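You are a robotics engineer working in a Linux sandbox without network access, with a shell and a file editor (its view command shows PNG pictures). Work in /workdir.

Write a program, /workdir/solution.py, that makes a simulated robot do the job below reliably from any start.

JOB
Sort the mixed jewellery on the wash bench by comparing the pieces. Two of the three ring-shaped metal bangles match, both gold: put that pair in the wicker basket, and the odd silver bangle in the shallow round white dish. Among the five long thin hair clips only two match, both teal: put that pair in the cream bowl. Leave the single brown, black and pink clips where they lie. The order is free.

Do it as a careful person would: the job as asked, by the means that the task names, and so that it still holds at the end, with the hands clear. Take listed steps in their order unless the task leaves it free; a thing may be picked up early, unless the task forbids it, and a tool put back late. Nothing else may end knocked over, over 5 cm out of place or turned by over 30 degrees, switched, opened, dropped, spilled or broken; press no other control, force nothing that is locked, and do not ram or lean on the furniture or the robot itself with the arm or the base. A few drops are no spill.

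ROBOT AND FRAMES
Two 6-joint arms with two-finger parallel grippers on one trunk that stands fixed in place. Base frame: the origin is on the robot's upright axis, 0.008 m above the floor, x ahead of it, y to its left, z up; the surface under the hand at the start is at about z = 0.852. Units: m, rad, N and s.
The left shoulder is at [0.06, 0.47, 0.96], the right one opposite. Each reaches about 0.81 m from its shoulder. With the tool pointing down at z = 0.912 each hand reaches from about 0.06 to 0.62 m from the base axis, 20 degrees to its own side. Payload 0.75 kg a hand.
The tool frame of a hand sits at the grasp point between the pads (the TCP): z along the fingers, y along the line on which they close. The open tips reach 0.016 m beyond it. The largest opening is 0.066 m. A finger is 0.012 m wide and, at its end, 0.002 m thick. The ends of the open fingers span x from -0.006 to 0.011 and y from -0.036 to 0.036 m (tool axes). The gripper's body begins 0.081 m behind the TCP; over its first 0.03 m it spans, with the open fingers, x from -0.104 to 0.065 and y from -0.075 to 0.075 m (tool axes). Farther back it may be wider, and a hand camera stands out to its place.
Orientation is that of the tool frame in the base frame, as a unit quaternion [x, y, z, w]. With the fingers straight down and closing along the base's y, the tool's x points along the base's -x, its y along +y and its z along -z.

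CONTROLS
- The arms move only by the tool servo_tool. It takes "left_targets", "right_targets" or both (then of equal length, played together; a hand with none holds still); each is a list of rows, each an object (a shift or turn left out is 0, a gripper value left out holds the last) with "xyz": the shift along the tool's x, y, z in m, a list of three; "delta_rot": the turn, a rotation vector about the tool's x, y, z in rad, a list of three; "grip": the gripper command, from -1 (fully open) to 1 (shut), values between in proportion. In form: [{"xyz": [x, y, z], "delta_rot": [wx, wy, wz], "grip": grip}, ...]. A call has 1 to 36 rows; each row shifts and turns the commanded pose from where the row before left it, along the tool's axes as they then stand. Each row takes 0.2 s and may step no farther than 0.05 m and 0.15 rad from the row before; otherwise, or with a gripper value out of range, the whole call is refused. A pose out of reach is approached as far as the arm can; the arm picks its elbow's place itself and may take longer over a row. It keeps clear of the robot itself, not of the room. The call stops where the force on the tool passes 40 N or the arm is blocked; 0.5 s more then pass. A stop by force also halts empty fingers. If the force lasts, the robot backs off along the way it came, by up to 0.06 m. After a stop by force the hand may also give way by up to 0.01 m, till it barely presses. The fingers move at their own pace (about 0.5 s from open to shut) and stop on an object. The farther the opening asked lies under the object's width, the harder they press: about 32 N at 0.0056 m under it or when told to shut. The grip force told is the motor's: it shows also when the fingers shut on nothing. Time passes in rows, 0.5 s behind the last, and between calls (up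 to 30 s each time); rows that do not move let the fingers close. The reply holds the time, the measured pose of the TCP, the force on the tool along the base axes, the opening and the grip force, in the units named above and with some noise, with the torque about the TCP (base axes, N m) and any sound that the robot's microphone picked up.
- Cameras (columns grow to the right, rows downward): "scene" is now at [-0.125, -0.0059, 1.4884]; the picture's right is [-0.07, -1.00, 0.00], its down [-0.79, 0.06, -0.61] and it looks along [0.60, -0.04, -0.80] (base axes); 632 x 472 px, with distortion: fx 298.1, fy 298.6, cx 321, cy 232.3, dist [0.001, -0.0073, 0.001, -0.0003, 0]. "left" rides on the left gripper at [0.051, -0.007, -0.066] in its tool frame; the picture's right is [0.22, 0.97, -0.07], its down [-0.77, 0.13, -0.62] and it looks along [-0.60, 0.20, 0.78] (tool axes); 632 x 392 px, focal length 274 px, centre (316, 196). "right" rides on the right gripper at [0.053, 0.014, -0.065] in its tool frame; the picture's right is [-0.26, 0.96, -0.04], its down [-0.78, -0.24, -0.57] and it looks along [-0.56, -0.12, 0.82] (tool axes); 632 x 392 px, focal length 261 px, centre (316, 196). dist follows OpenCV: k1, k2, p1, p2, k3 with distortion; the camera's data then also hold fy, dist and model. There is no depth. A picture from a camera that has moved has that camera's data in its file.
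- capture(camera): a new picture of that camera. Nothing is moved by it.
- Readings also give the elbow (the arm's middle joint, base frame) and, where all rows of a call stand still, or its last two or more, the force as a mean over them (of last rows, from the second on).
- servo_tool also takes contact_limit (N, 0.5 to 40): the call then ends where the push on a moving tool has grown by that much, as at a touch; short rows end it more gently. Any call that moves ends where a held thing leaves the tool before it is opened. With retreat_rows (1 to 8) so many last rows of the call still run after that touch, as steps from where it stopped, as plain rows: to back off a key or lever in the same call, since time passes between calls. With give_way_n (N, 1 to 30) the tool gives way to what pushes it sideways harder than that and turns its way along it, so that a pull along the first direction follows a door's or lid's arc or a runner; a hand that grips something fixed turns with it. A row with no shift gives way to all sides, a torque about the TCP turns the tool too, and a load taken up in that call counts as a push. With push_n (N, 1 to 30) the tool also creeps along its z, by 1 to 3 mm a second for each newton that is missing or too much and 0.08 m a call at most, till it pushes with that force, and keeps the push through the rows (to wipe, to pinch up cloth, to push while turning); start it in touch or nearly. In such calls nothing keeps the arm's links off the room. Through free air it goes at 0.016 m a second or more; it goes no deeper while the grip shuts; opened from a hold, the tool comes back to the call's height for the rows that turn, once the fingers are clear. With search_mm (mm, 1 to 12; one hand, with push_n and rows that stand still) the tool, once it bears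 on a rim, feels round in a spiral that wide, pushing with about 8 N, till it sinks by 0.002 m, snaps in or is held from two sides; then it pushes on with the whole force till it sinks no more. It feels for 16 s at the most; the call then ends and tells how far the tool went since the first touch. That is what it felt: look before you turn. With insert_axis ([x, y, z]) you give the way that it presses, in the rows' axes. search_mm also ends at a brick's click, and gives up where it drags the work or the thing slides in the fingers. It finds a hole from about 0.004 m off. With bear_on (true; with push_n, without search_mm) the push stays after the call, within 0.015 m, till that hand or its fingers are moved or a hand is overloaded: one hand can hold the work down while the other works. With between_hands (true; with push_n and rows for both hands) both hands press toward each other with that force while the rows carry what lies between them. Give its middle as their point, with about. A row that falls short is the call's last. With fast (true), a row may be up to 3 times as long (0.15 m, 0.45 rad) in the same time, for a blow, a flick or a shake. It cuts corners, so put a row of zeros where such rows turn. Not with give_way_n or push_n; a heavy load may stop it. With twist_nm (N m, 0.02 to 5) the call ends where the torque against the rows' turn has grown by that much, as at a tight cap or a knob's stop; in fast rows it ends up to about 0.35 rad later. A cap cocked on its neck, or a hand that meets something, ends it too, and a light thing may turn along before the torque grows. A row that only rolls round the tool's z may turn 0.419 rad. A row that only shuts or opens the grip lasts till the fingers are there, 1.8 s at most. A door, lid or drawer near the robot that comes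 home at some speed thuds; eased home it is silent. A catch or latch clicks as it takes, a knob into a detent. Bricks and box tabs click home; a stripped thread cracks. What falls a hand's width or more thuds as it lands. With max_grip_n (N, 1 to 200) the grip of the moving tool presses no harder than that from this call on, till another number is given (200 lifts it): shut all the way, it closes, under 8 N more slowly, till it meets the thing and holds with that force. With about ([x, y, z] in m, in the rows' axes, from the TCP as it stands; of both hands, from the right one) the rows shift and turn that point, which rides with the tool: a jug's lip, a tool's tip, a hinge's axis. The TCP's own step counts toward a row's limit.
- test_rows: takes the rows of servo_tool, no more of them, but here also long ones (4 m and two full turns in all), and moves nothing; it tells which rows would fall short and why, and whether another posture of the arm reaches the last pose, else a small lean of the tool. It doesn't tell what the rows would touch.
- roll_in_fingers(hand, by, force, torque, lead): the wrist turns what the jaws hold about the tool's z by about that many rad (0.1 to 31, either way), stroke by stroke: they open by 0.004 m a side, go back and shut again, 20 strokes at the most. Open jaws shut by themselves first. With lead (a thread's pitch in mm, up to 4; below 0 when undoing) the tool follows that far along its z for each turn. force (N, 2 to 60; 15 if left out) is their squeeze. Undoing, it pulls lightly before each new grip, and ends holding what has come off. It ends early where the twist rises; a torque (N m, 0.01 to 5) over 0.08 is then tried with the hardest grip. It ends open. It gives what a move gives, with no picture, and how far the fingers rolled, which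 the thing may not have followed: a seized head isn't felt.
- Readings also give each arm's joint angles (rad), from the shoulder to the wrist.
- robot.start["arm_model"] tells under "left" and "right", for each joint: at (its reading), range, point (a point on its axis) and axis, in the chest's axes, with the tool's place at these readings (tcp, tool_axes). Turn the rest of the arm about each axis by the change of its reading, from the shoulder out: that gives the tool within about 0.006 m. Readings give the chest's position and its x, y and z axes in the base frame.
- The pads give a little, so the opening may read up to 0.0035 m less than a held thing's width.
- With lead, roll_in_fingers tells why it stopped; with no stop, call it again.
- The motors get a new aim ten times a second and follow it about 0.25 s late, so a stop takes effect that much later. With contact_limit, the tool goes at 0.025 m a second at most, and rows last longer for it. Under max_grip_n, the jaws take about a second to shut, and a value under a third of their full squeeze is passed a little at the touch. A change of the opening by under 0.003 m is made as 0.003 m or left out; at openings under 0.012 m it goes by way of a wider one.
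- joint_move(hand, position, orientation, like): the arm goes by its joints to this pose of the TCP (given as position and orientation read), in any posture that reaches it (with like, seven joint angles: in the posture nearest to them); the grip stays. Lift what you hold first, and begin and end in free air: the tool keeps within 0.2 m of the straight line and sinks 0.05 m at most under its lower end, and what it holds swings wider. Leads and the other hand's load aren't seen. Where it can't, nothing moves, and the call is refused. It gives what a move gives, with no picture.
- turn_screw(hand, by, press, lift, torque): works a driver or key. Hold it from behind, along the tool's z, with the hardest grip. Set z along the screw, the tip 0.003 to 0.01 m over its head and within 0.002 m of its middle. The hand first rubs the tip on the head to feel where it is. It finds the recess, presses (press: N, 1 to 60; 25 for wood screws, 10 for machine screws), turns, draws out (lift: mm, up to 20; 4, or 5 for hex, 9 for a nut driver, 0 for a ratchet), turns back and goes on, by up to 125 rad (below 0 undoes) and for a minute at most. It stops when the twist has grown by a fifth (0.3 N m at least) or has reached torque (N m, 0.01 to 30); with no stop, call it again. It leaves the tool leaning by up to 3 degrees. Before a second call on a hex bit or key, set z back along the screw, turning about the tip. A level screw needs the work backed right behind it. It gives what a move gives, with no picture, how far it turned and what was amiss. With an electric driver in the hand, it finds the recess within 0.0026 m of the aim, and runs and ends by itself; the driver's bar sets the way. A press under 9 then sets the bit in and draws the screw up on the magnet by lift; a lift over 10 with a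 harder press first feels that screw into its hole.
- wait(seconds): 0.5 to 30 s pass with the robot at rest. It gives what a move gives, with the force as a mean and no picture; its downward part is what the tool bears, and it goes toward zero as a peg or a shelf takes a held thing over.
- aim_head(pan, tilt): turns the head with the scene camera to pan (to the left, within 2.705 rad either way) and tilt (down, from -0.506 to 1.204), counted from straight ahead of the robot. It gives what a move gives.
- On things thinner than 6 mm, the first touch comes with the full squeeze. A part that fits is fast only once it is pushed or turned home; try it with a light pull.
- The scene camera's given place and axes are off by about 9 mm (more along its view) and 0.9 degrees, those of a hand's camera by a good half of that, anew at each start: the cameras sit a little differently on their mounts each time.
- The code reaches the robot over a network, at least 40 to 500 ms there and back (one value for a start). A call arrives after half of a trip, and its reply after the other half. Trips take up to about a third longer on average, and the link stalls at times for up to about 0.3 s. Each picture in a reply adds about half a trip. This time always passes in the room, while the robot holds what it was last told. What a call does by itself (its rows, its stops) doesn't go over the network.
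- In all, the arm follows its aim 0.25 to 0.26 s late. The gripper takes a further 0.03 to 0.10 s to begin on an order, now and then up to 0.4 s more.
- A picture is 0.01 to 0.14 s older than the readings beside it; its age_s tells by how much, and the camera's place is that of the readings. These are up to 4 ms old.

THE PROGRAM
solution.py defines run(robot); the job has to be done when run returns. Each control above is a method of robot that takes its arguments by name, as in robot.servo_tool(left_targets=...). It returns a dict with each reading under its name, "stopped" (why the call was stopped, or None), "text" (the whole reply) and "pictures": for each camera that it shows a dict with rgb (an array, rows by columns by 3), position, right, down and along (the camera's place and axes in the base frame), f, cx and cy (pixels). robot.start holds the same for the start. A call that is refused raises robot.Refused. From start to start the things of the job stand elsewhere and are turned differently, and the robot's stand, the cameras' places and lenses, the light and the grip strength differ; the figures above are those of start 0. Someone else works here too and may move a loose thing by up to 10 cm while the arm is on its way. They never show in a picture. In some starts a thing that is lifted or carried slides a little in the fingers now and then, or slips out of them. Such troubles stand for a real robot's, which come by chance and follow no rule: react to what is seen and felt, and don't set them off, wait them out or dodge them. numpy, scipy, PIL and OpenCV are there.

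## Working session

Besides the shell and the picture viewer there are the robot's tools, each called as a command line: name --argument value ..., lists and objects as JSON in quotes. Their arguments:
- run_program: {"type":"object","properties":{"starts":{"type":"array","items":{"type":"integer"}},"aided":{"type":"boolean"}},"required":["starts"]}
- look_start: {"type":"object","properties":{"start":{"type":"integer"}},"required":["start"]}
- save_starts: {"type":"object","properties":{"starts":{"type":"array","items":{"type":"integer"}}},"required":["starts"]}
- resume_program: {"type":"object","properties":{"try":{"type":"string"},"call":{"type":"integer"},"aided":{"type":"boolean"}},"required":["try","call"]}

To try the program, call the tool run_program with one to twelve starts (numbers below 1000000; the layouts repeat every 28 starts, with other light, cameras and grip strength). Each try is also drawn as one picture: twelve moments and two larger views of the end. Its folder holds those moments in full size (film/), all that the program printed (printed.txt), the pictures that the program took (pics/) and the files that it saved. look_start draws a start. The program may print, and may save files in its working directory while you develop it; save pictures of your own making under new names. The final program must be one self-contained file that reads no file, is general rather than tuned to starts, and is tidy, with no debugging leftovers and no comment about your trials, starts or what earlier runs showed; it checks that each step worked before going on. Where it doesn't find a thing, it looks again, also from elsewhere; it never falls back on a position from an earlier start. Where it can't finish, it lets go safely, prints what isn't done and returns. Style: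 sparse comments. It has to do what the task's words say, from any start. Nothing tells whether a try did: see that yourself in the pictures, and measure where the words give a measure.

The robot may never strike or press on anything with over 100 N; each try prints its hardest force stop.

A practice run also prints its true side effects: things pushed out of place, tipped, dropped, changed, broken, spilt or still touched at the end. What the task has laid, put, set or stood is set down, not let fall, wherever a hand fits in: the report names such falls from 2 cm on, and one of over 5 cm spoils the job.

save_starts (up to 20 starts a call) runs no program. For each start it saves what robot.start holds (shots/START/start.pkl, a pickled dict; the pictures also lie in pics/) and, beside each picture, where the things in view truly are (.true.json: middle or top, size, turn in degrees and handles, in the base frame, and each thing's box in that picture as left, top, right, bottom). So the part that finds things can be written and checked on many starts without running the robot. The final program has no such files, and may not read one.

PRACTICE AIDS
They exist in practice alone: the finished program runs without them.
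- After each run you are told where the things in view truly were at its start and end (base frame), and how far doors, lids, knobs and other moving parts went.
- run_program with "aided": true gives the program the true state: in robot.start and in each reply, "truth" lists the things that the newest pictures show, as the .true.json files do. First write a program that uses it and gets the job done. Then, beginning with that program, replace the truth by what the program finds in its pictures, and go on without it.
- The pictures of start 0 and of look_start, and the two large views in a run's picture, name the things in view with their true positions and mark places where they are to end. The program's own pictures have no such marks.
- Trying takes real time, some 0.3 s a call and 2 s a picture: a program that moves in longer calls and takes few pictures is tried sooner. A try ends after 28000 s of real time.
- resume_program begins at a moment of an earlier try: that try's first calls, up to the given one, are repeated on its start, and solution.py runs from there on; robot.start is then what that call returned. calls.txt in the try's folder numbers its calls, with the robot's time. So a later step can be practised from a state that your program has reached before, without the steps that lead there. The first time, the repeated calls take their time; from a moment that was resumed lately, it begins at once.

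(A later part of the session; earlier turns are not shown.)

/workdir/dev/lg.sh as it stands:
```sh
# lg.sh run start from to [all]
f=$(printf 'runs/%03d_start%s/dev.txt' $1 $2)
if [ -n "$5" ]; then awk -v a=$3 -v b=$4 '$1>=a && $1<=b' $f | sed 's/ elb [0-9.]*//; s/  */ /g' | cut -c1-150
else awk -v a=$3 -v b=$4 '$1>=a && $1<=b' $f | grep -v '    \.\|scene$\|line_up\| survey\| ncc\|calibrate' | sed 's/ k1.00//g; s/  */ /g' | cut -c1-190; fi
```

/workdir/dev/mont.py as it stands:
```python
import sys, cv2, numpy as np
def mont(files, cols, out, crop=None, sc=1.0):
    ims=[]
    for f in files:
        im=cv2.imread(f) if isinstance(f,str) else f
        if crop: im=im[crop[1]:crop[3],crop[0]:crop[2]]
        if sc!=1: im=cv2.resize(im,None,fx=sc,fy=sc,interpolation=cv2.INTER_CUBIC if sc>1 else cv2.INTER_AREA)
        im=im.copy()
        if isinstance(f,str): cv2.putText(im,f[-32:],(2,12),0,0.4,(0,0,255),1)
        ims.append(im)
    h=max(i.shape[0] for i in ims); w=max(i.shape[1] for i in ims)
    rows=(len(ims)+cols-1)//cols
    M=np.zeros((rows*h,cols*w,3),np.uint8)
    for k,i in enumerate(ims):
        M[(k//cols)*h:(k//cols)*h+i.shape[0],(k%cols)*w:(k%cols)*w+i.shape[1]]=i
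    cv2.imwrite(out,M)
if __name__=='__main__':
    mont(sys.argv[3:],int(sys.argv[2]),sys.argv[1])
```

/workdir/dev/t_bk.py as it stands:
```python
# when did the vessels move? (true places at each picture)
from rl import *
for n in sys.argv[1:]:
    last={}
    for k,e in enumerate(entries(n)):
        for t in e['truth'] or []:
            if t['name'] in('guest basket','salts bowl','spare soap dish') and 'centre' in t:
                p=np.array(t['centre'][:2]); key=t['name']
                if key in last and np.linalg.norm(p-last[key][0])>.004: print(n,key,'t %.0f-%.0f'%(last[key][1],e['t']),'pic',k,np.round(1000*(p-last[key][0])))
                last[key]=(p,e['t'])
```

run_program --starts '[39,43,47,67,75,62,69,44]' --aided true

```text
start 39: the program ran to its end; ended at 325 s after 258 calls; force stops 0; side effects: none; picture: runs/022_start39/film.png
truly, at the start (base frame, m): bangle middle [0.431, 0.194, 0.867], turned -109.0 degrees; guest basket top [0.374, 0.06, 0.867], turned 6.0 degrees; bangle middle [0.297, 0.27, 0.867], turned -134.0 degrees; hair clip middle [0.511, -0.198, 0.863], turned 28.0 degrees; salts bowl top [0.377, -0.131, 0.866], turned -158.0 degrees; hair clip middle [0.368, -0.302, 0.863], turned -135.0 degrees; bangle middle [0.506, -0.118, 0.867], turned -85.0 degrees; spare soap dish top [0.557, 0.079, 0.866], turned -94.0 degrees; hair clip middle [0.356, -0.438, 0.863], turned 165.0 degrees; hair clip middle [0.417, 0.412, 0.863], turned 81.0 degrees; hair clip middle [0.268, -0.148, 0.863], turned 111.0 degrees; salts bowl middle [0.377, -0.131, 0.889], turned -158.0 degrees; hair clip jaw middle [0.269, -0.151, 0.871], turned to -0.0 degrees (shut 0.0, open 19.0); guest basket middle [0.374, 0.06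, 0.886], turned 6.0 degrees; hair clip jaw middle [0.37, -0.3, 0.871], turned to -0.0 degrees (shut 0.0, open 19.0); hair clip jaw middle [0.509, -0.2, 0.871], turned to -0.0 degrees (shut 0.0, open 19.0)
truly, at the end (base frame, m): bangle middle [0.338, 0.07, 0.873], turned -80.0 degrees; guest basket top [0.374, 0.06, 0.867], turned 6.0 degrees; bangle middle [0.421, 0.075, 0.873], turned -172.0 degrees; hair clip middle [0.368, -0.127, 0.892], turned 37.0 degrees; salts bowl top [0.376, -0.132, 0.866], turned -157.0 degrees; hair clip middle [0.374, -0.138, 0.885], turned -141.0 degrees; bangle middle [0.56, 0.076, 0.872], turned -131.0 degrees; spare soap dish top [0.557, 0.079, 0.866], turned -94.0 degrees; hair clip middle [0.356, -0.438, 0.863], turned 165.0 degrees; hair clip middle [0.417, 0.412, 0.863], turned 81.0 degrees; hair clip middle [0.268, -0.148, 0.863], turned 111.0 degrees; hair clip jaw middle [0.359, -0.438, 0.871], turned to -0.0 degrees (shut 0.0, open 19.0); hair clip jaw middle [0.417, 0.409, 0.871], turned to -0.0 degrees (shut 0.0, open 19.0); wooden spatula middle [0.491, 0.404, 0.863], turned -82.0 degrees; cleaning sponge middle [0.506, 0.606, 0.879]; hair clip jaw middle [0.269, -0.151, 0.871], turned to -0.0 degrees (shut 0.0, open 19.0)
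truly, parts that move: hair clip jaw turns from 0 (shut) to 19 (open) degrees: -0 at the start, -0 to -0 on the way, -0 at the end; hair clip jaw turns from 0 (shut) to 19 (open) degrees: -0 at the start, -0 to -0 on the way, -0 at the end; hair clip jaw turns from 0 (shut) to 19 (open) degrees: -0 at the start, -0 to -0 on the way, -0 at the end; hair clip jaw turns from 0 (shut) to 19 (open) degrees: -0 at the start, -0 to -0 on the way, -0 at the end; hair clip jaw turns from 0 (shut) to 19 (open) degrees: -0 at the start, -0 to -0 on the way, -0 at the end; soap blanks drawer slides from 0 (shut) to 328 (open) mm: 0 at the start, 0 to 0 on the way, 0 at the end; hair clip jaw turns from 0 (shut) to 19 (open) degrees: -0 at the start, -0 to -0 on the way, -0 at the end; hair clip jaw turns from 0 (shut) to 19 (open) degrees: -0 at the start, -0 to -0 on the way, -0 at the end
All five pieces are sorted.

start 43: the program ran to its end; ended at 357 s after 271 calls; force stops 0; side effects: none; picture: runs/022_start43/film.png
truly, at the start (base frame, m): bangle middle [0.463, 0.304, 0.862], turned -84.0 degrees; guest basket top [0.395, 0.111, 0.862], turned -6.0 degrees; bangle middle [0.32, 0.267, 0.862], turned 101.0 degrees; hair clip middle [0.557, -0.111, 0.858], turned -68.0 degrees; salts bowl top [0.455, -0.089, 0.861], turned -67.0 degrees; hair clip middle [0.51, -0.275, 0.858], turned 129.0 degrees; bangle middle [0.581, -0.03, 0.862], turned -80.0 degrees; spare soap dish top [0.611, 0.071, 0.86], turned -67.0 degrees; hair clip middle [0.54, -0.382, 0.858], turned -90.0 degrees; hair clip middle [0.334, 0.326, 0.858], turned -18.0 degrees; hair clip middle [0.359, -0.089, 0.858], turned -69.0 degrees; hair clip jaw middle [0.358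, -0.086, 0.865], turned to -0.0 degrees (shut 0.0, open 19.0); guest basket middle [0.395, 0.111, 0.881], turned -6.0 degrees; salts bowl middle [0.455, -0.089, 0.882], turned -67.0 degrees; hair clip jaw middle [0.331, 0.327, 0.865], turned to -0.0 degrees (shut 0.0, open 19.0); hair clip jaw middle [0.556, -0.109, 0.865], turned to -0.0 degrees (shut 0.0, open 19.0)
truly, at the end (base frame, m): bangle middle [0.352, 0.122, 0.868], turned -39.0 degrees; guest basket top [0.396, 0.109, 0.862], turned -6.0 degrees; bangle middle [0.437, 0.116, 0.868], turned 99.0 degrees; hair clip middle [0.457, -0.091, 0.886], turned -121.0 degrees; salts bowl top [0.455, -0.089, 0.861], turned -67.0 degrees; bangle middle [0.547, 0.052, 0.878], turned -77.0 degrees; hair clip middle [0.54, -0.382, 0.858], turned -90.0 degrees; hair clip middle [0.334, 0.326, 0.858], turned -18.0 degrees; hair clip middle [0.359, -0.089, 0.858], turned -69.0 degrees; hair clip jaw middle [0.331, 0.327, 0.865], turned to -0.0 degrees (shut 0.0, open 19.0); hair clip jaw middle [0.54, -0.379, 0.865], turned to -0.0 degrees (shut 0.0, open 19.0); wooden spatula middle [0.54, 0.426, 0.858], turned -80.0 degrees; cleaning sponge middle [0.548, 0.629, 0.874]; face mask cup middle [0.608, 0.404, 0.886], turned -84.0 degrees; guest basket middle [0.396, 0.109, 0.881], turned -6.0 degrees; hair clip jaw middle [0.358, -0.086, 0.865], turned to -0.0 degrees (shut 0.0, open 19.0)
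truly, parts that move: hair clip jaw turns from 0 (shut) to 19 (open) degrees: -0 at the start, -0 to -0 on the way, -0 at the end; hair clip jaw turns from 0 (shut) to 19 (open) degrees: -0 at the start, -0 to -0 on the way, -0 at the end; hair clip jaw turns from 0 (shut) to 19 (open) degrees: -0 at the start, -0 to -0 on the way, -0 at the end; hair clip jaw turns from 0 (shut) to 19 (open) degrees: -0 at the start, -0 to -0 on the way, -0 at the end; hair clip jaw turns from 0 (shut) to 19 (open) degrees: -0 at the start, -0 to -0 on the way, -0 at the end; hair clip jaw turns from 0 (shut) to 19 (open) degrees: -0 at the start, -0 to -0 on the way, -0 at the end; soap blanks drawer slides from 0 (shut) to 328 (open) mm: 0 at the start, 0 to 0 on the way, 0 at the end; oils drawer slides from 0 (shut) to 328 (open) mm: 0 at the start, 0 to 0 on the way, 0 at the end
A move ended early: stopped in row 7 (left hand): the held thing left the tool; the commanded pose is now the measured one
The silver bangle slipped out of the fingers.
Not done: silver bangles seen in the dish: 0 of 1.

start 47: the program ran to its end; ended at 257 s after 247 calls; force stops 0; side effects: none; picture: runs/022_start47/film.png
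truly, at the start (base frame, m): bangle middle [0.524, 0.295, 0.874], turned -93.0 degrees; guest basket top [0.434, 0.125, 0.874], turned -175.0 degrees; bangle middle [0.425, 0.345, 0.874], turned -88.0 degrees; hair clip middle [0.474, -0.309, 0.869], turned -130.0 degrees; salts bowl top [0.452, -0.12, 0.872], turned -105.0 degrees; hair clip middle [0.429, -0.228, 0.869], turned 174.0 degrees; bangle middle [0.555, -0.095, 0.874], turned 179.0 degrees; spare soap dish top [0.645, 0.062, 0.872], turned -77.0 degrees; hair clip middle [0.423, -0.413, 0.869], turned 117.0 degrees; hair clip middle [0.461, 0.49, 0.869], turned 117.0 degrees; hair clip middle [0.323, -0.205, 0.869], turned -110.0 degrees; hair clip jaw middle [0.324, -0.203, 0.876], turned to -0.0 degrees (shut 0.0, open 19.0); salts bowl middle [0.452, -0.12, 0.892], turned -105.0 degrees; hair clip jaw middle [0.432, -0.228, 0.876], turned to -0.0 degrees (shut 0.0, open 19.0); guest basket middle [0.434, 0.125, 0.892], turned -175.0 degrees; hair clip jaw middle [0.462, 0.488, 0.876], turned to -0.0 degrees (shut 0.0, open 19.0)
truly, at the end (base frame, m): bangle middle [0.377, 0.149, 0.88], turned -33.0 degrees; guest basket top [0.416, 0.151, 0.874], turned -162.0 degrees; bangle middle [0.458, 0.171, 0.88], turned -114.0 degrees; hair clip middle [0.447, -0.122, 0.887], turned -138.0 degrees; salts bowl top [0.452, -0.12, 0.872], turned -105.0 degrees; bangle middle [0.641, 0.06, 0.879], turned -172.0 degrees; spare soap dish top [0.645, 0.062, 0.872], turned -77.0 degrees; hair clip middle [0.423, -0.413, 0.869], turned 117.0 degrees; hair clip middle [0.461, 0.49, 0.869], turned 117.0 degrees; hair clip middle [0.323, -0.205, 0.869], turned -110.0 degrees; hair clip jaw middle [0.424,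 -0.415, 0.876], turned to -0.0 degrees (shut 0.0, open 19.0); hair clip jaw middle [0.462, 0.488, 0.876], turned to -0.0 degrees (shut 0.0, open 19.0); hair clip jaw middle [0.324, -0.203, 0.876], turned to -0.0 degrees (shut 0.0, open 19.0); hand lotion pump middle [0.613, -0.474, 1.035], slid to -0.0 (shut 0.0, open 0.013); monday lid middle [0.542, -0.597, 0.886], turned to -0.0 degrees (shut 0.0, open 120.0); tuesday lid middle [0.541, -0.618, 0.886], turned to -0.0 degrees (shut 0.0, open 120.0)
truly, parts that move: hair clip jaw turns from 0 (shut) to 19 (open) degrees: -0 at the start, -0 to -0 on the way, -0 at the end; hair clip jaw turns from 0 (shut) to 19 (open) degrees: -0 at the start, -0 to -0 on the way, -0 at the end; hair clip jaw turns from 0 (shut) to 19 (open) degrees: -0 at the start, -0 to -0 on the way, -0 at the end; hair clip jaw turns from 0 (shut) to 19 (open) degrees: -0 at the start, -0 to -0 on the way, -0 at the end; hair clip jaw turns from 0 (shut) to 19 (open) degrees: -0 at the start, -0 to -0 on the way, -0 at the end; soap blanks drawer slides from 0 (shut) to 328 (open) mm: 0 at the start, 0 to 0 on the way, 0 at the end; hair clip jaw turns from 0 (shut) to 19 (open) degrees: -0 at the start, -0 to -0 on the way, -0 at the end; hand lotion pump slides from 0 (shut) to 13 (open) mm: -0 at the start, -0 to -0 on the way, -0 at the end
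All five pieces are sorted.

start 67: the program ran to its end; ended at 274 s after 260 calls; force stops 0; side effects: none; picture: runs/022_start67/film.png
truly, at the start (base frame, m): bangle middle [0.431, 0.194, 0.867], turned -109.0 degrees; guest basket top [0.374, 0.06, 0.867], turned 6.0 degrees; bangle middle [0.297, 0.27, 0.867], turned -134.0 degrees; hair clip middle [0.511, -0.198, 0.863], turned 28.0 degrees; salts bowl top [0.377, -0.131, 0.866], turned -158.0 degrees; hair clip middle [0.368, -0.302, 0.863], turned -135.0 degrees; bangle middle [0.506, -0.118, 0.867], turned -85.0 degrees; spare soap dish top [0.557, 0.079, 0.866], turned -94.0 degrees; hair clip middle [0.356, -0.438, 0.863], turned 165.0 degrees; hair clip middle [0.417, 0.412, 0.863], turned 81.0 degrees; hair clip middle [0.268, -0.148, 0.863], turned 111.0 degrees; hair clip jaw middle [0.269, -0.151, 0.871], turned to -0.0 degrees (shut 0.0, open 19.0); salts bowl middle [0.377, -0.131, 0.889], turned -158.0 degrees; guest basket middle [0.374, 0.06, 0.886], turned 6.0 degrees; hair clip jaw middle [0.37, -0.3, 0.871], turned to -0.0 degrees (shut 0.0, open 19.0); hair clip jaw middle [0.509, -0.2, 0.871], turned to -0.0 degrees (shut 0.0, open 19.0)
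truly, at the end (base frame, m): bangle middle [0.412, 0.082, 0.873], turned -35.0 degrees; guest basket top [0.374, 0.06, 0.867], turned 6.0 degrees; bangle middle [0.339, 0.055, 0.873], turned -169.0 degrees; hair clip middle [0.373, -0.139, 0.894], turned 57.0 degrees; salts bowl top [0.375, -0.139, 0.866], turned -161.0 degrees; hair clip middle [0.37, -0.142, 0.883], turned -122.0 degrees; bangle middle [0.559, 0.078, 0.872], turned -107.0 degrees; spare soap dish top [0.557, 0.079, 0.866], turned -94.0 degrees; hair clip middle [0.356, -0.438, 0.863], turned 165.0 degrees; hair clip middle [0.417, 0.412, 0.863], turned 81.0 degrees; hair clip middle [0.268, -0.148, 0.863], turned 111.0 degrees; hair clip jaw middle [0.359, -0.438, 0.871], turned to -0.0 degrees (shut 0.0, open 19.0); hair clip jaw middle [0.417, 0.409, 0.871], turned to -0.0 degrees (shut 0.0, open 19.0); wooden spatula middle [0.491, 0.404, 0.863], turned -82.0 degrees; cleaning sponge middle [0.506, 0.606, 0.879]; hair clip jaw middle [0.269, -0.151, 0.871], turned to -0.0 degrees (shut 0.0, open 19.0)
truly, parts that move: hair clip jaw turns from 0 (shut) to 19 (open) degrees: -0 at the start, -0 to -0 on the way, -0 at the end; hair clip jaw turns from 0 (shut) to 19 (open) degrees: -0 at the start, -0 to -0 on the way, -0 at the end; hair clip jaw turns from 0 (shut) to 19 (open) degrees: -0 at the start, -0 to -0 on the way, -0 at the end; hair clip jaw turns from 0 (shut) to 19 (open) degrees: -0 at the start, -0 to -0 on the way, -0 at the end; hair clip jaw turns from 0 (shut) to 19 (open) degrees: -0 at the start, -0 to -0 on the way, -0 at the end; soap blanks drawer slides from 0 (shut) to 328 (open) mm: 0 at the start, 0 to 0 on the way, 0 at the end; hair clip jaw turns from 0 (shut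) to 19 (open) degrees: -0 at the start, -0 to -0 on the way, -0 at the end; wax drawer slides from 0 (shut) to 328 (open) mm: 0 at the start, 0 to 0 on the way, 0 at the end
All five pieces are sorted.

start 75: the program ran to its end; ended at 255 s after 235 calls; force stops 0; side effects: none; picture: runs/022_start75/film.png
truly, at the start (base frame, m): bangle middle [0.524, 0.295, 0.874], turned -93.0 degrees; guest basket top [0.434, 0.125, 0.874], turned -175.0 degrees; bangle middle [0.425, 0.345, 0.874], turned -88.0 degrees; hair clip middle [0.474, -0.309, 0.869], turned -130.0 degrees; salts bowl top [0.452, -0.12, 0.872], turned -105.0 degrees; hair clip middle [0.429, -0.228, 0.869], turned 174.0 degrees; bangle middle [0.555, -0.095, 0.874], turned 179.0 degrees; spare soap dish top [0.645, 0.062, 0.872], turned -77.0 degrees; hair clip middle [0.423, -0.413, 0.869], turned 117.0 degrees; hair clip middle [0.461, 0.49, 0.869], turned 117.0 degrees; hair clip middle [0.323, -0.205, 0.869], turned -110.0 degrees; hair clip jaw middle [0.324, -0.203, 0.876], turned to -0.0 degrees (shut 0.0, open 19.0); salts bowl middle [0.452, -0.12, 0.892], turned -105.0 degrees; hair clip jaw middle [0.432, -0.228, 0.876], turned to -0.0 degrees (shut 0.0, open 19.0); hair clip jaw middle [0.462, 0.488, 0.876], turned to -0.0 degrees (shut 0.0, open 19.0); hair clip jaw middle [0.476, -0.307, 0.876], turned to -0.0 degrees (shut 0.0, open 19.0)
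truly, at the end (base frame, m): bangle middle [0.382, 0.135, 0.88], turned -38.0 degrees; guest basket top [0.429, 0.133, 0.874], turned -171.0 degrees; bangle middle [0.467, 0.141, 0.88], turned -122.0 degrees; hair clip middle [0.434, -0.115, 0.897], turned -143.0 degrees; salts bowl top [0.45, -0.121, 0.872], turned -105.0 degrees; bangle middle [0.647, 0.064, 0.879], turned 172.0 degrees; spare soap dish top [0.645, 0.062, 0.872], turned -77.0 degrees; hair clip middle [0.423, -0.413, 0.869], turned 117.0 degrees; hair clip middle [0.461, 0.49, 0.869], turned 117.0 degrees; hair clip middle [0.323, -0.205, 0.869], turned -110.0 degrees; hair clip jaw middle [0.424, -0.415, 0.876], turned to -0.0 degrees (shut 0.0, open 19.0); hair clip jaw middle [0.462, 0.488, 0.876], turned to -0.0 degrees (shut 0.0, open 19.0); hair clip jaw middle [0.324, -0.203, 0.876], turned to -0.0 degrees (shut 0.0, open 19.0); hand lotion pump middle [0.613, -0.474, 1.035], slid to -0.0 (shut 0.0, open 0.013); monday lid middle [0.542, -0.597, 0.886], turned to -0.0 degrees (shut 0.0, open 120.0); pot lid middle [0.573, -0.312, 0.908], turned -95.0 degrees
truly, parts that move: hair clip jaw turns from 0 (shut) to 19 (open) degrees: -0 at the start, -0 to -0 on the way, -0 at the end; hair clip jaw turns from 0 (shut) to 19 (open) degrees: -0 at the start, -0 to -0 on the way, -0 at the end; hair clip jaw turns from 0 (shut) to 19 (open) degrees: -0 at the start, -0 to -0 on the way, -0 at the end; hair clip jaw turns from 0 (shut) to 19 (open) degrees: -0 at the start, -0 to -0 on the way, -0 at the end; hair clip jaw turns from 0 (shut) to 19 (open) degrees: -0 at the start, -0 to -0 on the way, -0 at the end; soap blanks drawer slides from 0 (shut) to 328 (open) mm: 0 at the start,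 0 to 0 on the way, 0 at the end; hair clip jaw turns from 0 (shut) to 19 (open) degrees: -0 at the start, -0 to -0 on the way, -0 at the end; hand lotion pump slides from 0 (shut) to 13 (open) mm: -0 at the start, -0 to -0 on the way, -0 at the end
All five pieces are sorted.

start 62: the program ran to its end; ended at 324 s after 239 calls; force stops 0; side effects: none; picture: runs/022_start62/film.png
truly, at the start (base frame, m): bangle middle [0.404, 0.239, 0.864], turned -89.0 degrees; guest basket top [0.387, 0.08, 0.864], turned 6.0 degrees; bangle middle [0.293, 0.272, 0.864], turned -108.0 degrees; salts bowl top [0.371, -0.101, 0.863], turned 4.0 degrees; hair clip middle [0.302, -0.192, 0.86], turned -84.0 degrees; bangle middle [0.516, -0.204, 0.864], turned -175.0 degrees; spare soap dish top [0.581, 0.085, 0.863], turned -72.0 degrees; hair clip middle [0.478, -0.379, 0.86], turned -166.0 degrees; hair clip middle [0.314, 0.38, 0.86], turned 33.0 degrees; hair clip middle [0.27, -0.089, 0.86], turned 49.0 degrees; hair clip jaw middle [0.269, -0.091, 0.867], turned to -0.0 degrees (shut 0.0, open 19.0); salts bowl middle [0.371, -0.101, 0.883], turned 4.0 degrees; hair clip jaw middle [0.302, -0.189, 0.867], turned to -0.0 degrees (shut 0.0, open 19.0); guest basket middle [0.387, 0.08, 0.882], turned 6.0 degrees; hair clip jaw middle [0.312, 0.379, 0.867], turned to -0.0 degrees (shut 0.0, open 19.0); hair clip jaw middle [0.439, -0.309, 0.867], turned to -0.0 degrees (shut 0.0, open 19.0)
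truly, at the end (base frame, m): bangle middle [0.352, 0.068, 0.87], turned -52.0 degrees; guest basket top [0.384, 0.079, 0.864], turned 5.0 degrees; bangle middle [0.418, 0.088, 0.87], turned -142.0 degrees; salts bowl top [0.37, -0.101, 0.863], turned 4.0 degrees; hair clip middle [0.369, -0.106, 0.877], turned -86.0 degrees; bangle middle [0.582, 0.083, 0.869], turned -108.0 degrees; spare soap dish top [0.581, 0.085, 0.863], turned -72.0 degrees; hair clip middle [0.478, -0.379, 0.86], turned -166.0 degrees; hair clip middle [0.314, 0.38, 0.86], turned 33.0 degrees; hair clip middle [0.27, -0.089, 0.86], turned 49.0 degrees; hair clip jaw middle [0.312, 0.379, 0.867], turned to -0.0 degrees (shut 0.0, open 19.0); hair clip jaw middle [0.48, -0.378, 0.867], turned to -0.0 degrees (shut 0.0, open 19.0); hand lotion pump middle [0.589, -0.471, 1.025], slid to -0.0 (shut 0.0, open 0.013); wooden spatula middle [0.531, 0.408, 0.86], turned -87.0 degrees; pot lid middle [0.536, -0.312, 0.898], turned -91.0 degrees; monday lid middle [0.528, -0.597, 0.877], turned to -0.0 degrees (shut 0.0, open 120.0)
truly, parts that move: hair clip jaw turns from 0 (shut) to 19 (open) degrees: -0 at the start, -0 to -0 on the way, -0 at the end; hair clip jaw turns from 0 (shut) to 19 (open) degrees: -0 at the start, -0 to -0 on the way, -0 at the end; hair clip jaw turns from 0 (shut) to 19 (open) degrees: -0 at the start, -0 to -0 on the way, -0 at the end; hair clip jaw turns from 0 (shut) to 19 (open) degrees: -0 at the start, -0 to -0 on the way, -0 at the end; hair clip jaw turns from 0 (shut) to 19 (open) degrees: -0 at the start, -0 to -0 on the way, -0 at the end; hand lotion pump slides from 0 (shut) to 13 (open) mm: -0 at the start, -0 to -0 on the way, -0 at the end; soap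 blanks drawer slides from 0 (shut) to 328 (open) mm: 0 at the start, 0 to 0 on the way, 0 at the end; hair clip jaw turns from 0 (shut) to 19 (open) degrees: -0 at the start, -0 to -0 on the way, -0 at the end
All five pieces are sorted.

start 69: the program ran to its end; ended at 316 s after 272 calls; force stops 0; side effects: none; picture: runs/022_start69/film.png
truly, at the start (base frame, m): bangle middle [0.491, 0.242, 0.875], turned 97.0 degrees; guest basket top [0.413, 0.075, 0.875], turned 169.0 degrees; bangle middle [0.355, 0.266, 0.875], turned 42.0 degrees; hair clip middle [0.372, -0.251, 0.87], turned 52.0 degrees; salts bowl top [0.413, -0.118, 0.873], turned -123.0 degrees; hair clip middle [0.443, -0.251, 0.87], turned 132.0 degrees; bangle middle [0.527, -0.102, 0.875], turned 12.0 degrees; spare soap dish top [0.62, 0.014, 0.873], turned -79.0 degrees; hair clip middle [0.299, -0.295, 0.87], turned 145.0 degrees; hair clip middle [0.301, -0.121, 0.87], turned -134.0 degrees; hair clip jaw middle [0.303, -0.118, 0.878], turned to -0.0 degrees (shut 0.0, open 19.0); salts bowl middle [0.413, -0.118, 0.895], turned -123.0 degrees; hair clip jaw middle [0.37, -0.253, 0.878], turned to -0.0 degrees (shut 0.0, open 19.0); hair clip jaw middle [0.301, -0.297, 0.878], turned to -0.0 degrees (shut 0.0, open 19.0); hair clip jaw middle [0.445, -0.253, 0.878], turned to -0.0 degrees (shut 0.0, open 19.0); guest basket middle [0.413, 0.075, 0.895], turned 169.0 degrees
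truly, at the end (base frame, m): bangle middle [0.465, 0.065, 0.881], turned 114.0 degrees; guest basket top [0.418, 0.071, 0.875], turned 167.0 degrees; bangle middle [0.37, 0.063, 0.881], turned 6.0 degrees; hair clip middle [0.415, -0.12, 0.906], turned 57.0 degrees; salts bowl top [0.407, -0.114, 0.873], turned -124.0 degrees; hair clip middle [0.406, -0.113, 0.894], turned 147.0 degrees; bangle middle [0.616, 0.014, 0.88], turned -53.0 degrees; spare soap dish top [0.618, 0.015, 0.873], turned -79.0 degrees; hair clip middle [0.299, -0.295, 0.87], turned 145.0 degrees; hair clip middle [0.478, 0.342, 0.87], turned -131.0 degrees; hair clip middle [0.301, -0.121, 0.87], turned -134.0 degrees; hair clip jaw middle [0.301, -0.297, 0.878], turned to -0.0 degrees (shut 0.0, open 19.0); hand lotion pump middle [0.568, -0.499, 1.035], slid to -0.0 (shut 0.0, open 0.013); hair clip jaw middle [0.48, 0.345, 0.878], turned to -0.0 degrees (shut 0.0, open 19.0); pot lid middle [0.532, -0.335, 0.91], turned -97.0 degrees; hand lotion bottle middle [0.569, -0.491, 0.939], turned -7.0 degrees
truly, parts that move: hair clip jaw turns from 0 (shut) to 19 (open) degrees: -0 at the start, -0 to -0 on the way, -0 at the end; hair clip jaw turns from 0 (shut) to 19 (open) degrees: -0 at the start, -0 to -0 on the way, -0 at the end; hair clip jaw turns from 0 (shut) to 19 (open) degrees: -0 at the start, -0 to -0 on the way, -0 at the end; hair clip jaw turns from 0 (shut) to 19 (open) degrees: -0 at the start, -0 to -0 on the way, -0 at the end; hair clip jaw turns from 0 (shut) to 19 (open) degrees: -0 at the start, -0 to -0 on the way, -0 at the end; hand lotion pump slides from 0 (shut) to 13 (open) mm: -0 at the start, -0 to -0 on the way, -0 at the end; soap blanks drawer slides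 from 0 (shut) to 328 (open) mm: 0 at the start, 0 to 0 on the way, 0 at the end; hair clip jaw turns from 0 (shut) to 19 (open) degrees: -0 at the start, -0 to -0 on the way, -0 at the end
All five pieces are sorted.

start 44: the program ran to its end; ended at 258 s after 264 calls; force stops 0; side effects: none; picture: runs/022_start44/film.png
truly, at the start (base frame, m): bangle middle [0.405, 0.333, 0.875], turned 42.0 degrees; guest basket top [0.336, 0.143, 0.875], turned 5.0 degrees; bangle middle [0.282, 0.359, 0.875], turned -89.0 degrees; hair clip middle [0.377, -0.153, 0.871], turned -21.0 degrees; salts bowl top [0.386, -0.064, 0.874], turned -94.0 degrees; hair clip middle [0.311, -0.251, 0.871], turned 87.0 degrees; bangle middle [0.542, -0.02, 0.875], turned -159.0 degrees; spare soap dish top [0.575, 0.108, 0.873], turned -82.0 degrees; hair clip middle [0.402, 0.478, 0.871], turned -31.0 degrees; hair clip middle [0.311, -0.12, 0.871], turned -93.0 degrees; hair clip jaw middle [0.312, -0.117, 0.878], turned to -0.0 degrees (shut 0.0, open 19.0); salts bowl middle [0.386, -0.064, 0.896], turned -94.0 degrees; guest basket middle [0.336, 0.143, 0.895], turned 5.0 degrees; hair clip jaw middle [0.374, -0.152, 0.878], turned to -0.0 degrees (shut 0.0, open 19.0); water jug middle [0.554, 0.28, 0.932], turned -124.0 degrees; hair clip jaw middle [0.311, -0.254, 0.878], turned to -0.0 degrees (shut 0.0, open 19.0)
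truly, at the end (base frame, m): bangle middle [0.299, 0.153, 0.881], turned 59.0 degrees; guest basket top [0.336, 0.143, 0.875], turned 5.0 degrees; bangle middle [0.384, 0.166, 0.881], turned -122.0 degrees; hair clip middle [0.401, -0.058, 0.907], turned -73.0 degrees; salts bowl top [0.385, -0.068, 0.874], turned -91.0 degrees; bangle middle [0.579, 0.108, 0.88], turned -150.0 degrees; spare soap dish top [0.575, 0.108, 0.873], turned -82.0 degrees; hair clip middle [0.43, -0.295, 0.871], turned 147.0 degrees; hair clip middle [0.402, 0.478, 0.871], turned -31.0 degrees; hair clip middle [0.311, -0.12, 0.871], turned -93.0 degrees; hair clip jaw middle [0.399, 0.48, 0.878], turned to -0.0 degrees (shut 0.0, open 19.0); wooden spatula middle [0.488, 0.469, 0.871], turned -80.0 degrees; hair clip jaw middle [0.432, -0.297, 0.878], turned to -0.0 degrees (shut 0.0, open 19.0); face mask cup middle [0.556, 0.445, 0.899], turned -84.0 degrees; guest basket middle [0.336, 0.143, 0.895], turned 5.0 degrees; water jug middle [0.554, 0.28, 0.932], turned -124.0 degrees
truly, parts that move: hair clip jaw turns from 0 (shut) to 19 (open) degrees: -0 at the start, -0 to -0 on the way, -0 at the end; hair clip jaw turns from 0 (shut) to 19 (open) degrees: -0 at the start, -0 to -0 on the way, -0 at the end; hair clip jaw turns from 0 (shut) to 19 (open) degrees: -0 at the start, -0 to -0 on the way, -0 at the end; hair clip jaw turns from 0 (shut) to 19 (open) degrees: -0 at the start, -0 to -0 on the way, -0 at the end; hair clip jaw turns from 0 (shut) to 19 (open) degrees: -0 at the start, -0 to -0 on the way, -0 at the end; soap blanks drawer slides from 0 (shut) to 328 (open) mm: 0 at the start, 0 to 0 on the way, 0 at the end; hair clip jaw turns from 0 (shut) to 19 (open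) degrees: -0 at the start, -0 to -0 on the way, -0 at the end; hair clip jaw turns from 0 (shut) to 19 (open) degrees: -0 at the start, -0 to -0 on the way, -0 at the end
All five pieces are sorted.
```

```bash
cd /workdir && python3 dev/brief.py 22 | grep '==\|silver\|RESYNC\|give\|LOST\|NONE' | cut -c1-220; python3 dev/t_bk.py 22:47 22:75 22:43; sh dev/lg.sh 22 43 150 400 | cut -c1-230
```

```text
== runs/022_start39
71 gold 0.440,0.210 l p0 r0 c0.51 .87 NONE give@80.9
266 silver 0.515,-0.107 r p41 r16 c8.96 .81 .69 T0,1,0 shut6 rel5.7 rim-8,9,0(0.76) set0,2,-1 .60
== runs/022_start43
162 silver 0.604,-0.033 l p47 r-16 c9.92 .78 NONE give@173.3
179 silver 0.574,-0.022 l p41 r-8 c9.4 .74 .81 T0,-2,5 shut3 rel2.5 STOP@212.7 RESYNC@212.7 LOST@217.5 I1
== runs/022_start44
185 silver 0.551,-0.034 l p41 r-8 c4.28 .75 .74 .56 .67 T-9,2,17
209 silver 0.551,-0.034 l p41 r-8 c4.41 .76 .66 T0,-2,3 shut7 rel2.5 rim-6,-3,-3(0.73) set0,-2,1 .63
== runs/022_start47
201 silver 0.544,-0.082 l p47 r-24 c17.7 .82 .72 .76 T0,0,2 shut4 rel7.5 rim1,4,1(0.50) set1,-2,-1 .58
== runs/022_start62
188 teal 0.422,-0.292 r p10 r0 c3.98 .78 .63 T1,0,1 shut11 rel3.2 rim3,-4,2(0.60) set5,0,0 RESYNC@245.7 cov2.0
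253 silver 0.496,-0.191 r p47 r0 c9.44 .65 .55 T1,0,2 shut6 rel9.1 rim0,-2,-2(0.57) set-1,-2,-3 .60 I0
== runs/022_start67
158 teal 0.502,-0.190 r p0 r-8 c5.14 .85 NONE give@168.0
222 silver 0.498,-0.109 r p41 r0 c7.99 .83 .75 T1,0,3 shut4 rel6.3 rim-7,-3,0(0.35) set0,2,0 .61
== runs/022_start69
13 gold 0.378,0.280 l p10 r0 c0.15 .76 NONE give@20.5
79 gold 0.522,0.256 l p20 r0 c0.46 .86 .71 .74 T2,1,5 shut7 rel0.1 nccbasket0.30 setNO0,0,17 rel0.1 set3,-1,-4 NONE .74
260 silver 0.561,-0.103 r p47 r-8 c12.6 .76 .70 .76 T-2,1,1 shut5 rel9.3 rim-4,4,-6(0.85) set0,1,3 .65
== runs/022_start75
204 silver 0.553,-0.106 l p47 r-16 c11.6 .70 .72 T2,0,1 shut4 rel4.0 rim-2,1,-5(0.17) set3,-1,14 .74
22:47 guest basket t 209-241 pic 40 [-14.  24.]
22:47 guest basket t 244-253 pic 43 [-3.  5.]
22:75 guest basket t 213-239 pic 37 [-3. 11.]
 154.9 set True [ 0.0005 0.0011 -0.0002] 0.0112
 159.4 pic 24 right {clip 0.457,-0.093,0.004 y178 t18} {clip 0.367,-0.090,-0.001 y-69 t0} {bowl 0.463,-0.090,-0.001 y-67 t0}
 159.4 cover 1.06
 162.8 grasp <silver 0.604,-0.033,0.000 y0 s0.70 t0.12> left 47 -16 0.02 9.921 dish
 170.2 pic 26 left {ngle 0.592,-0.032,-0.001 y-80 t0} {bowl 0.466,-0.091,-0.001 y-67 t0}
 170.2 spot <silver 0.596,-0.036,-0.001 y0 s0.78 t0.24> <silver 0.630,-0.050,-0.029 y0 s0.71 t0.00>
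 173.3 pic 27 left {clip 0.576,-0.111,0.000 y-68 t0} {ngle 0.571,-0.019,0.000 y-79 t0}
 173.3 spot
 173.3 give up [ 0.0005 -0.0005 0.0285]
 179.2 grasp <silver 0.574,-0.022,0.000 y0 s0.78 t0.11> left 41 -8 0.026 9.4 dish
 186.3 pic 29 left {ngle 0.447,0.117,0.005 y99 t0} {ngle 0.563,-0.020,-0.001 y-79 t0}
 186.3 spot <silver 0.564,-0.026,-0.005 y0 s0.74 t0.19>
 189.6 pic 30 left {clip 0.578,-0.109,0.004 y-68 t0} {clip 0.470,-0.090,0.009 y178 t18} {ngle 0.573,-0.017,0.004 y-79 t0} {bowl 0.476,-0.087,0.004 y-67 t0}
 189.6 spot <silver 0.575,-0.021,0.004 y0 s0.81 t0.28>
 197.4 touch [-0.0001 -0.0015 0.0053]
 208.4 shut 0.0032
 209.7 release 2.477 [0. 0. 0.0172] [-39.0977 -16. ]
 212.7 RESYNC t: 212.7 left_position: [0.5399, 0.088, 0.9503] left_orientation: [0.198, 0.914, -0.212, 0.283] left_wrist_force: [3.0, -2.2, 1.4] left_wrist_torque: 
 217.5 LOST
 223.7 pic 33 left {ngle 0.563,0.052,-0.002 y-77 t29} {dish 0.627,0.071,-0.001 y-68 t0}
 223.7 inspect [0.6274 0.0667 0. ] <teal 0.560,-0.084,0.000 y111 s0.76 t-0.02> 1
 223.7 grasp <teal 0.560,-0.084,0.000 y111 s0.76 t-0.02> right 28 -8 0.023 10.64 bowl
 235.2 pic 34 right {clip 0.570,-0.112,-0.001 y-68 t0}
 235.2 spot <teal 0.572,-0.118,0.000 y109 s0.60 t0.07>
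 235.2 grasp <teal 0.568,-0.114,0.000 y109 s0.76 t-0.02> right 20 -8 0.023 9.649 bowl
 238.0 pic 35 right {clip 0.566,-0.108,-0.001 y-68 t0}
 238.0 spot <teal 0.570,-0.115,0.000 y108 s0.73 t0.07>
 240.7 pic 36 right {clip 0.566,-0.108,-0.001 y-68 t0} {bowl 0.464,-0.086,-0.001 y-67 t0}
 240.7 spot <teal 0.564,-0.106,0.000 y109 s0.53 t0.07>
 241.9 pic 37 right {clip 0.572,-0.116,-0.001 y-68 t0} {clip 0.464,-0.097,0.004 y178 t18} {bowl 0.470,-0.094,-0.001 y-67 t0}
 241.9 spot <teal 0.568,-0.113,0.000 y109 s0.57 t0.07>
 253.1 touch [ 0.0019 0.0015 -0.0036]
 261.1 shut 0.0112
 265.0 release 4.309 [-0.0055 -0.0095 0.0397] [-12. 0.]
 267.6 pic 40 right {clip 0.461,-0.108,0.043 y-88 t12} {clip 0.460,-0.093,0.004 y178 t18} {clip 0.370,-0.090,-0.001 y-69 t0} {bowl 0.466,-0.090,-0.001 y-67 t0}
 267.6 rim [ 0.0015 0.0105 -0.005 ] 0.4099
 275.8 set True [ 0. -0.0001 0.0032] 0.0112
 280.5 pic 42 right {clip 0.468,-0.092,0.021 y-121 t14} {clip 0.461,-0.093,0.004 y178 t18} {clip 0.370,-0.090,-0.001 y-69 t0} {bowl 0.466,-0.090,-0.001 y-67 t0}
 280.5 cover 2.244
 289.7 pic 44 left {ngle 0.563,0.052,-0.002 y-77 t29} {dish 0.627,0.071,-0.001 y-68 t0}
 289.7 inspect [0.6274 0.0667 0. ] 2
 301.1 pic 45 left {ngle 0.566,0.052,-0.002 y-77 t29} {dish 0.630,0.071,-0.001 y-68 t0}
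 301.1 inspect [0.7374 0.0667 0. ] 2
 309.5 pic 46 left {ngle 0.364,0.123,0.005 y-39 t0} {ngle 0.449,0.117,0.005 y99 t0}
 309.5 inspect [0.4122 0.105 0. ] <silver 0.452,0.121,0.006 y0 s0.76 t-0.01> <gold 0.367,0.134,0.006 y0 s0.67 t-0.45> 2
 312.7 pic 47 left {ngle 0.451,0.117,0.005 y99 t0} {ngle 0.561,0.053,-0.002 y-77 t29}
 312.7 inspect [0.5222 0.105 0. ] <gold 0.451,0.127,0.006 y0 s0.75 t-0.45> 2
 320.5 pic 48 right {clip 0.468,-0.092,0.021 y-121 t14} {clip 0.461,-0.093,0.004 y178 t18} {clip 0.370,-0.090,-0.001 y-69 t0} {bowl 0.466,-0.090,-0.001 y-67 t0}
 320.5 inspect [ 0.4632 -0.0927 0. ] 2
 322.7 pic 49 right {clip 0.470,-0.092,0.021 y-121 t14} {clip 0.463,-0.093,0.004 y178 t18} {bowl 0.468,-0.090,-0.001 y-67 t0}
 322.7 inspect [ 0.5732 -0.0927 0. ] 2
 327.1 pic 50 right
 327.1 inspect [ 0.3 -0.45 0. ] 2
 330.3 pic 51 right {clip 0.548,-0.385,-0.001 y-90 t0}
 330.3 inspect [ 0.5 -0.45 0. ] 2
 334.6 pic 52 right
 334.6 inspect [ 0.3 -0.25 0. ] 2
 339.0 pic 53 right
 339.0 inspect [ 0.5 -0.25 0. ] 2
 344.4 pic 54 left {clip 0.345,0.329,-0.001 y-18 t0}
 344.4 inspect [0.3 0.25 0. ] 2
 348.8 pic 55 left
 348.8 inspect [0.5 0.25 0. ] 2
 351.9 pic 56 left
 351.9 inspect [0.3 0.45 0. ] 2
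 354.6 pic 57 left
 354.6 inspect [0.5 0.45 0. ] 2
```

```bash
cd /workdir && sh dev/lg.sh 22 43 186 218 a | cut -c1-130; python3 dev/rl.py 22:43 30 32 33 45
```

```text
 186.3 . l 20 [0.5076 0.0246 0.9338] lag [-1.9 2.6 -0.1] F [-16.4, 13.4, -0.8] 0.026 
 186.3 pic 29 left {ngle 0.447,0.117,0.005 y99 t0} {ngle 0.563,-0.020,-0.001 y-79 t0}
 186.3 spot <silver 0.564,-0.026,-0.005 y0 k1.00 s0.74 t0.19>
 186.3 line_up [-0.0101 -0.0039 -0.005 ] [-0.0208 -0.0024 0.8519]
 188.7 . l 5 [ 0.5269 -0.0433 0.8857] lag [-1.4 1.6 0.5] F [-24.0, 20.7, -1.5] 0.026 
 189.6 . l 1 [ 0.5288 -0.0453 0.8856] lag [-1.1 1.5 0.4] F [-22.6, 22.0, -1.3] 0.026 
 189.6 pic 30 left {clip 0.578,-0.109,0.004 y-68 t0} {clip 0.470,-0.090,0.009 y178 t18} {ngle 0.573,-0.017,0.004 y-79 t0} {bowl 0.
 189.6 spot <silver 0.575,-0.021,0.004 y0 k1.00 s0.81 t0.28>
 189.6 line_up [-0.0096 -0.0029 -0.0015] [-0.0203 -0.0015 0.8554]
 190.9 . l 1 [ 0.5289 -0.0456 0.8855] lag [-1. 1.2 0.3] F [-21.8, 21.0, -1.7] 0.026 
 192.0 . l 1 [ 0.5303 -0.0467 0.8829] lag [0.3 0.2 5.7] F [3.8, -2.5, 6.2] 0.026 
 192.9 . l 1 [ 0.5304 -0.0476 0.8766] lag [ 0.4 -0.7 7.3] F [5.8, -4.5, 6.4] 0.026 
 193.8 . l 1 [ 0.5287 -0.0463 0.8673] lag [-0.4 -1.4 6. ] F [5.4, -5.7, 5.4] 0.026 
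 194.7 . l 1 [ 0.5286 -0.0462 0.866 ] lag [-0.7 -2.5 7.2] F [12.5, -10.0, 8.8] 0.026 
 195.6 . l 1 [ 0.5291 -0.0461 0.8662] lag [-0.4 -3.6 9.8] F [17.7, -14.2, 11.1] 0.026 
 196.5 . l 1 [ 0.5294 -0.046 0.8663] lag [-0.1 -3.5 12.4] F [17.7, -15.1, 12.5] 0.026 
 197.4 . l 1 [ 0.5288 -0.0456 0.8661] lag [-0.5 0.4 -4.2] F [-1.5, 1.2, 0.9] 0.026 
 197.4 touch [-0.0001 -0.0015 0.0053]
 199.7 . l 2 [ 0.5283 -0.045 0.8652] lag [-1. 0.9 -5. ] F [-3.1, 2.7, -0.4] 0.01 
 200.6 . l 1 [ 0.5282 -0.0451 0.8652] lag [-1.1 0.8 -2.5] F [-7.6, 7.6, 0.8] 0.01 
 201.5 . l 1 [ 0.5282 -0.0451 0.8652] lag [-1.1 0.8 -0. ] F [-14.5, 13.5, 1.9] 0.01 
 202.4 . l 1 [ 0.5284 -0.0455 0.8655] lag [-0.9 0.5 2.7] F [-11.0, 10.9, 3.9] 0.01 
 203.3 . l 1 [ 0.5296 -0.0465 0.8666] lag [ 0.2 -0.4 6.3] F [6.7, -5.7, 5.9] 0.01 
 204.2 . l 1 [ 0.5301 -0.0469 0.8671] lag [ 0.6 -0.8 9.2] F [4.0, -3.0, 6.8] 0.01 
 205.2 . l 1 [ 0.5303 -0.0475 0.8674] lag [ 0.8 -1.4 12. ] F [0.4, 1.0, 8.1] 0.01 
 206.2 . l 1 [ 0.5307 -0.048 0.8678] lag [ 1.2 -1.8 14.9] F [0.2, -0.7, 9.9] 0.01 
 207.1 . l 1 [ 0.5305 -0.0483 0.8679] lag [-0.2 -0.3 2.1] F [3.2, -2.2, 3.5] 0.01 
 208.4 . l 2 [ 0.5303 -0.0483 0.8679] lag [-0.4 -0.3 2.1] F [-16.7, 15.2, 1.7] 0.0032 
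 208.4 shut 0.0032
 209.7 . l 3 [ 0.5271 -0.0451 0.8776] lag [ -3.1 2.5 -28. ] F [-6.4, 5.0, -8.8] 0.0032 
 209.7 pic 31 scene
 209.7 release 2.477 [0. 0. 0.0172] [-39.0977 -16. ]
 212.7 . l 7 [0.5447 0.0807 0.9366] lag [ -2.4 -2.6 -19.1] F [3.0, -2.2, 1.4] 0 stopped in row 7 (left hand): the held thing left 
 212.7 RESYNC t: 212.7 left_position: [0.5399, 0.088, 0.9503] left_orientation: [0.198, 0.914, -0.212, 0.283] left_wrist_force: [3
 214.6 . l 6 [0.4959 0.122 1.0096] lag [ 2.7 -4. -9. ] F [15.1, -10.7, 2.0] 0 
 217.5 . l 11 [0.2526 0.4476 1.0667] lag [ 2.4 -2.1 -0.3] F [10.0, -2.0, 6.3] 0 
 217.5 pic 32 scene
 217.5 survey <bowl 0.465,-0.093,0.000 y0 k1.03 s0.87 t-0.00> <dish 0.627,0.067,0.000 y0 k1.01 s0.99 t-0.00> <basket 0.412,0.105,-
 217.5 LOST
```

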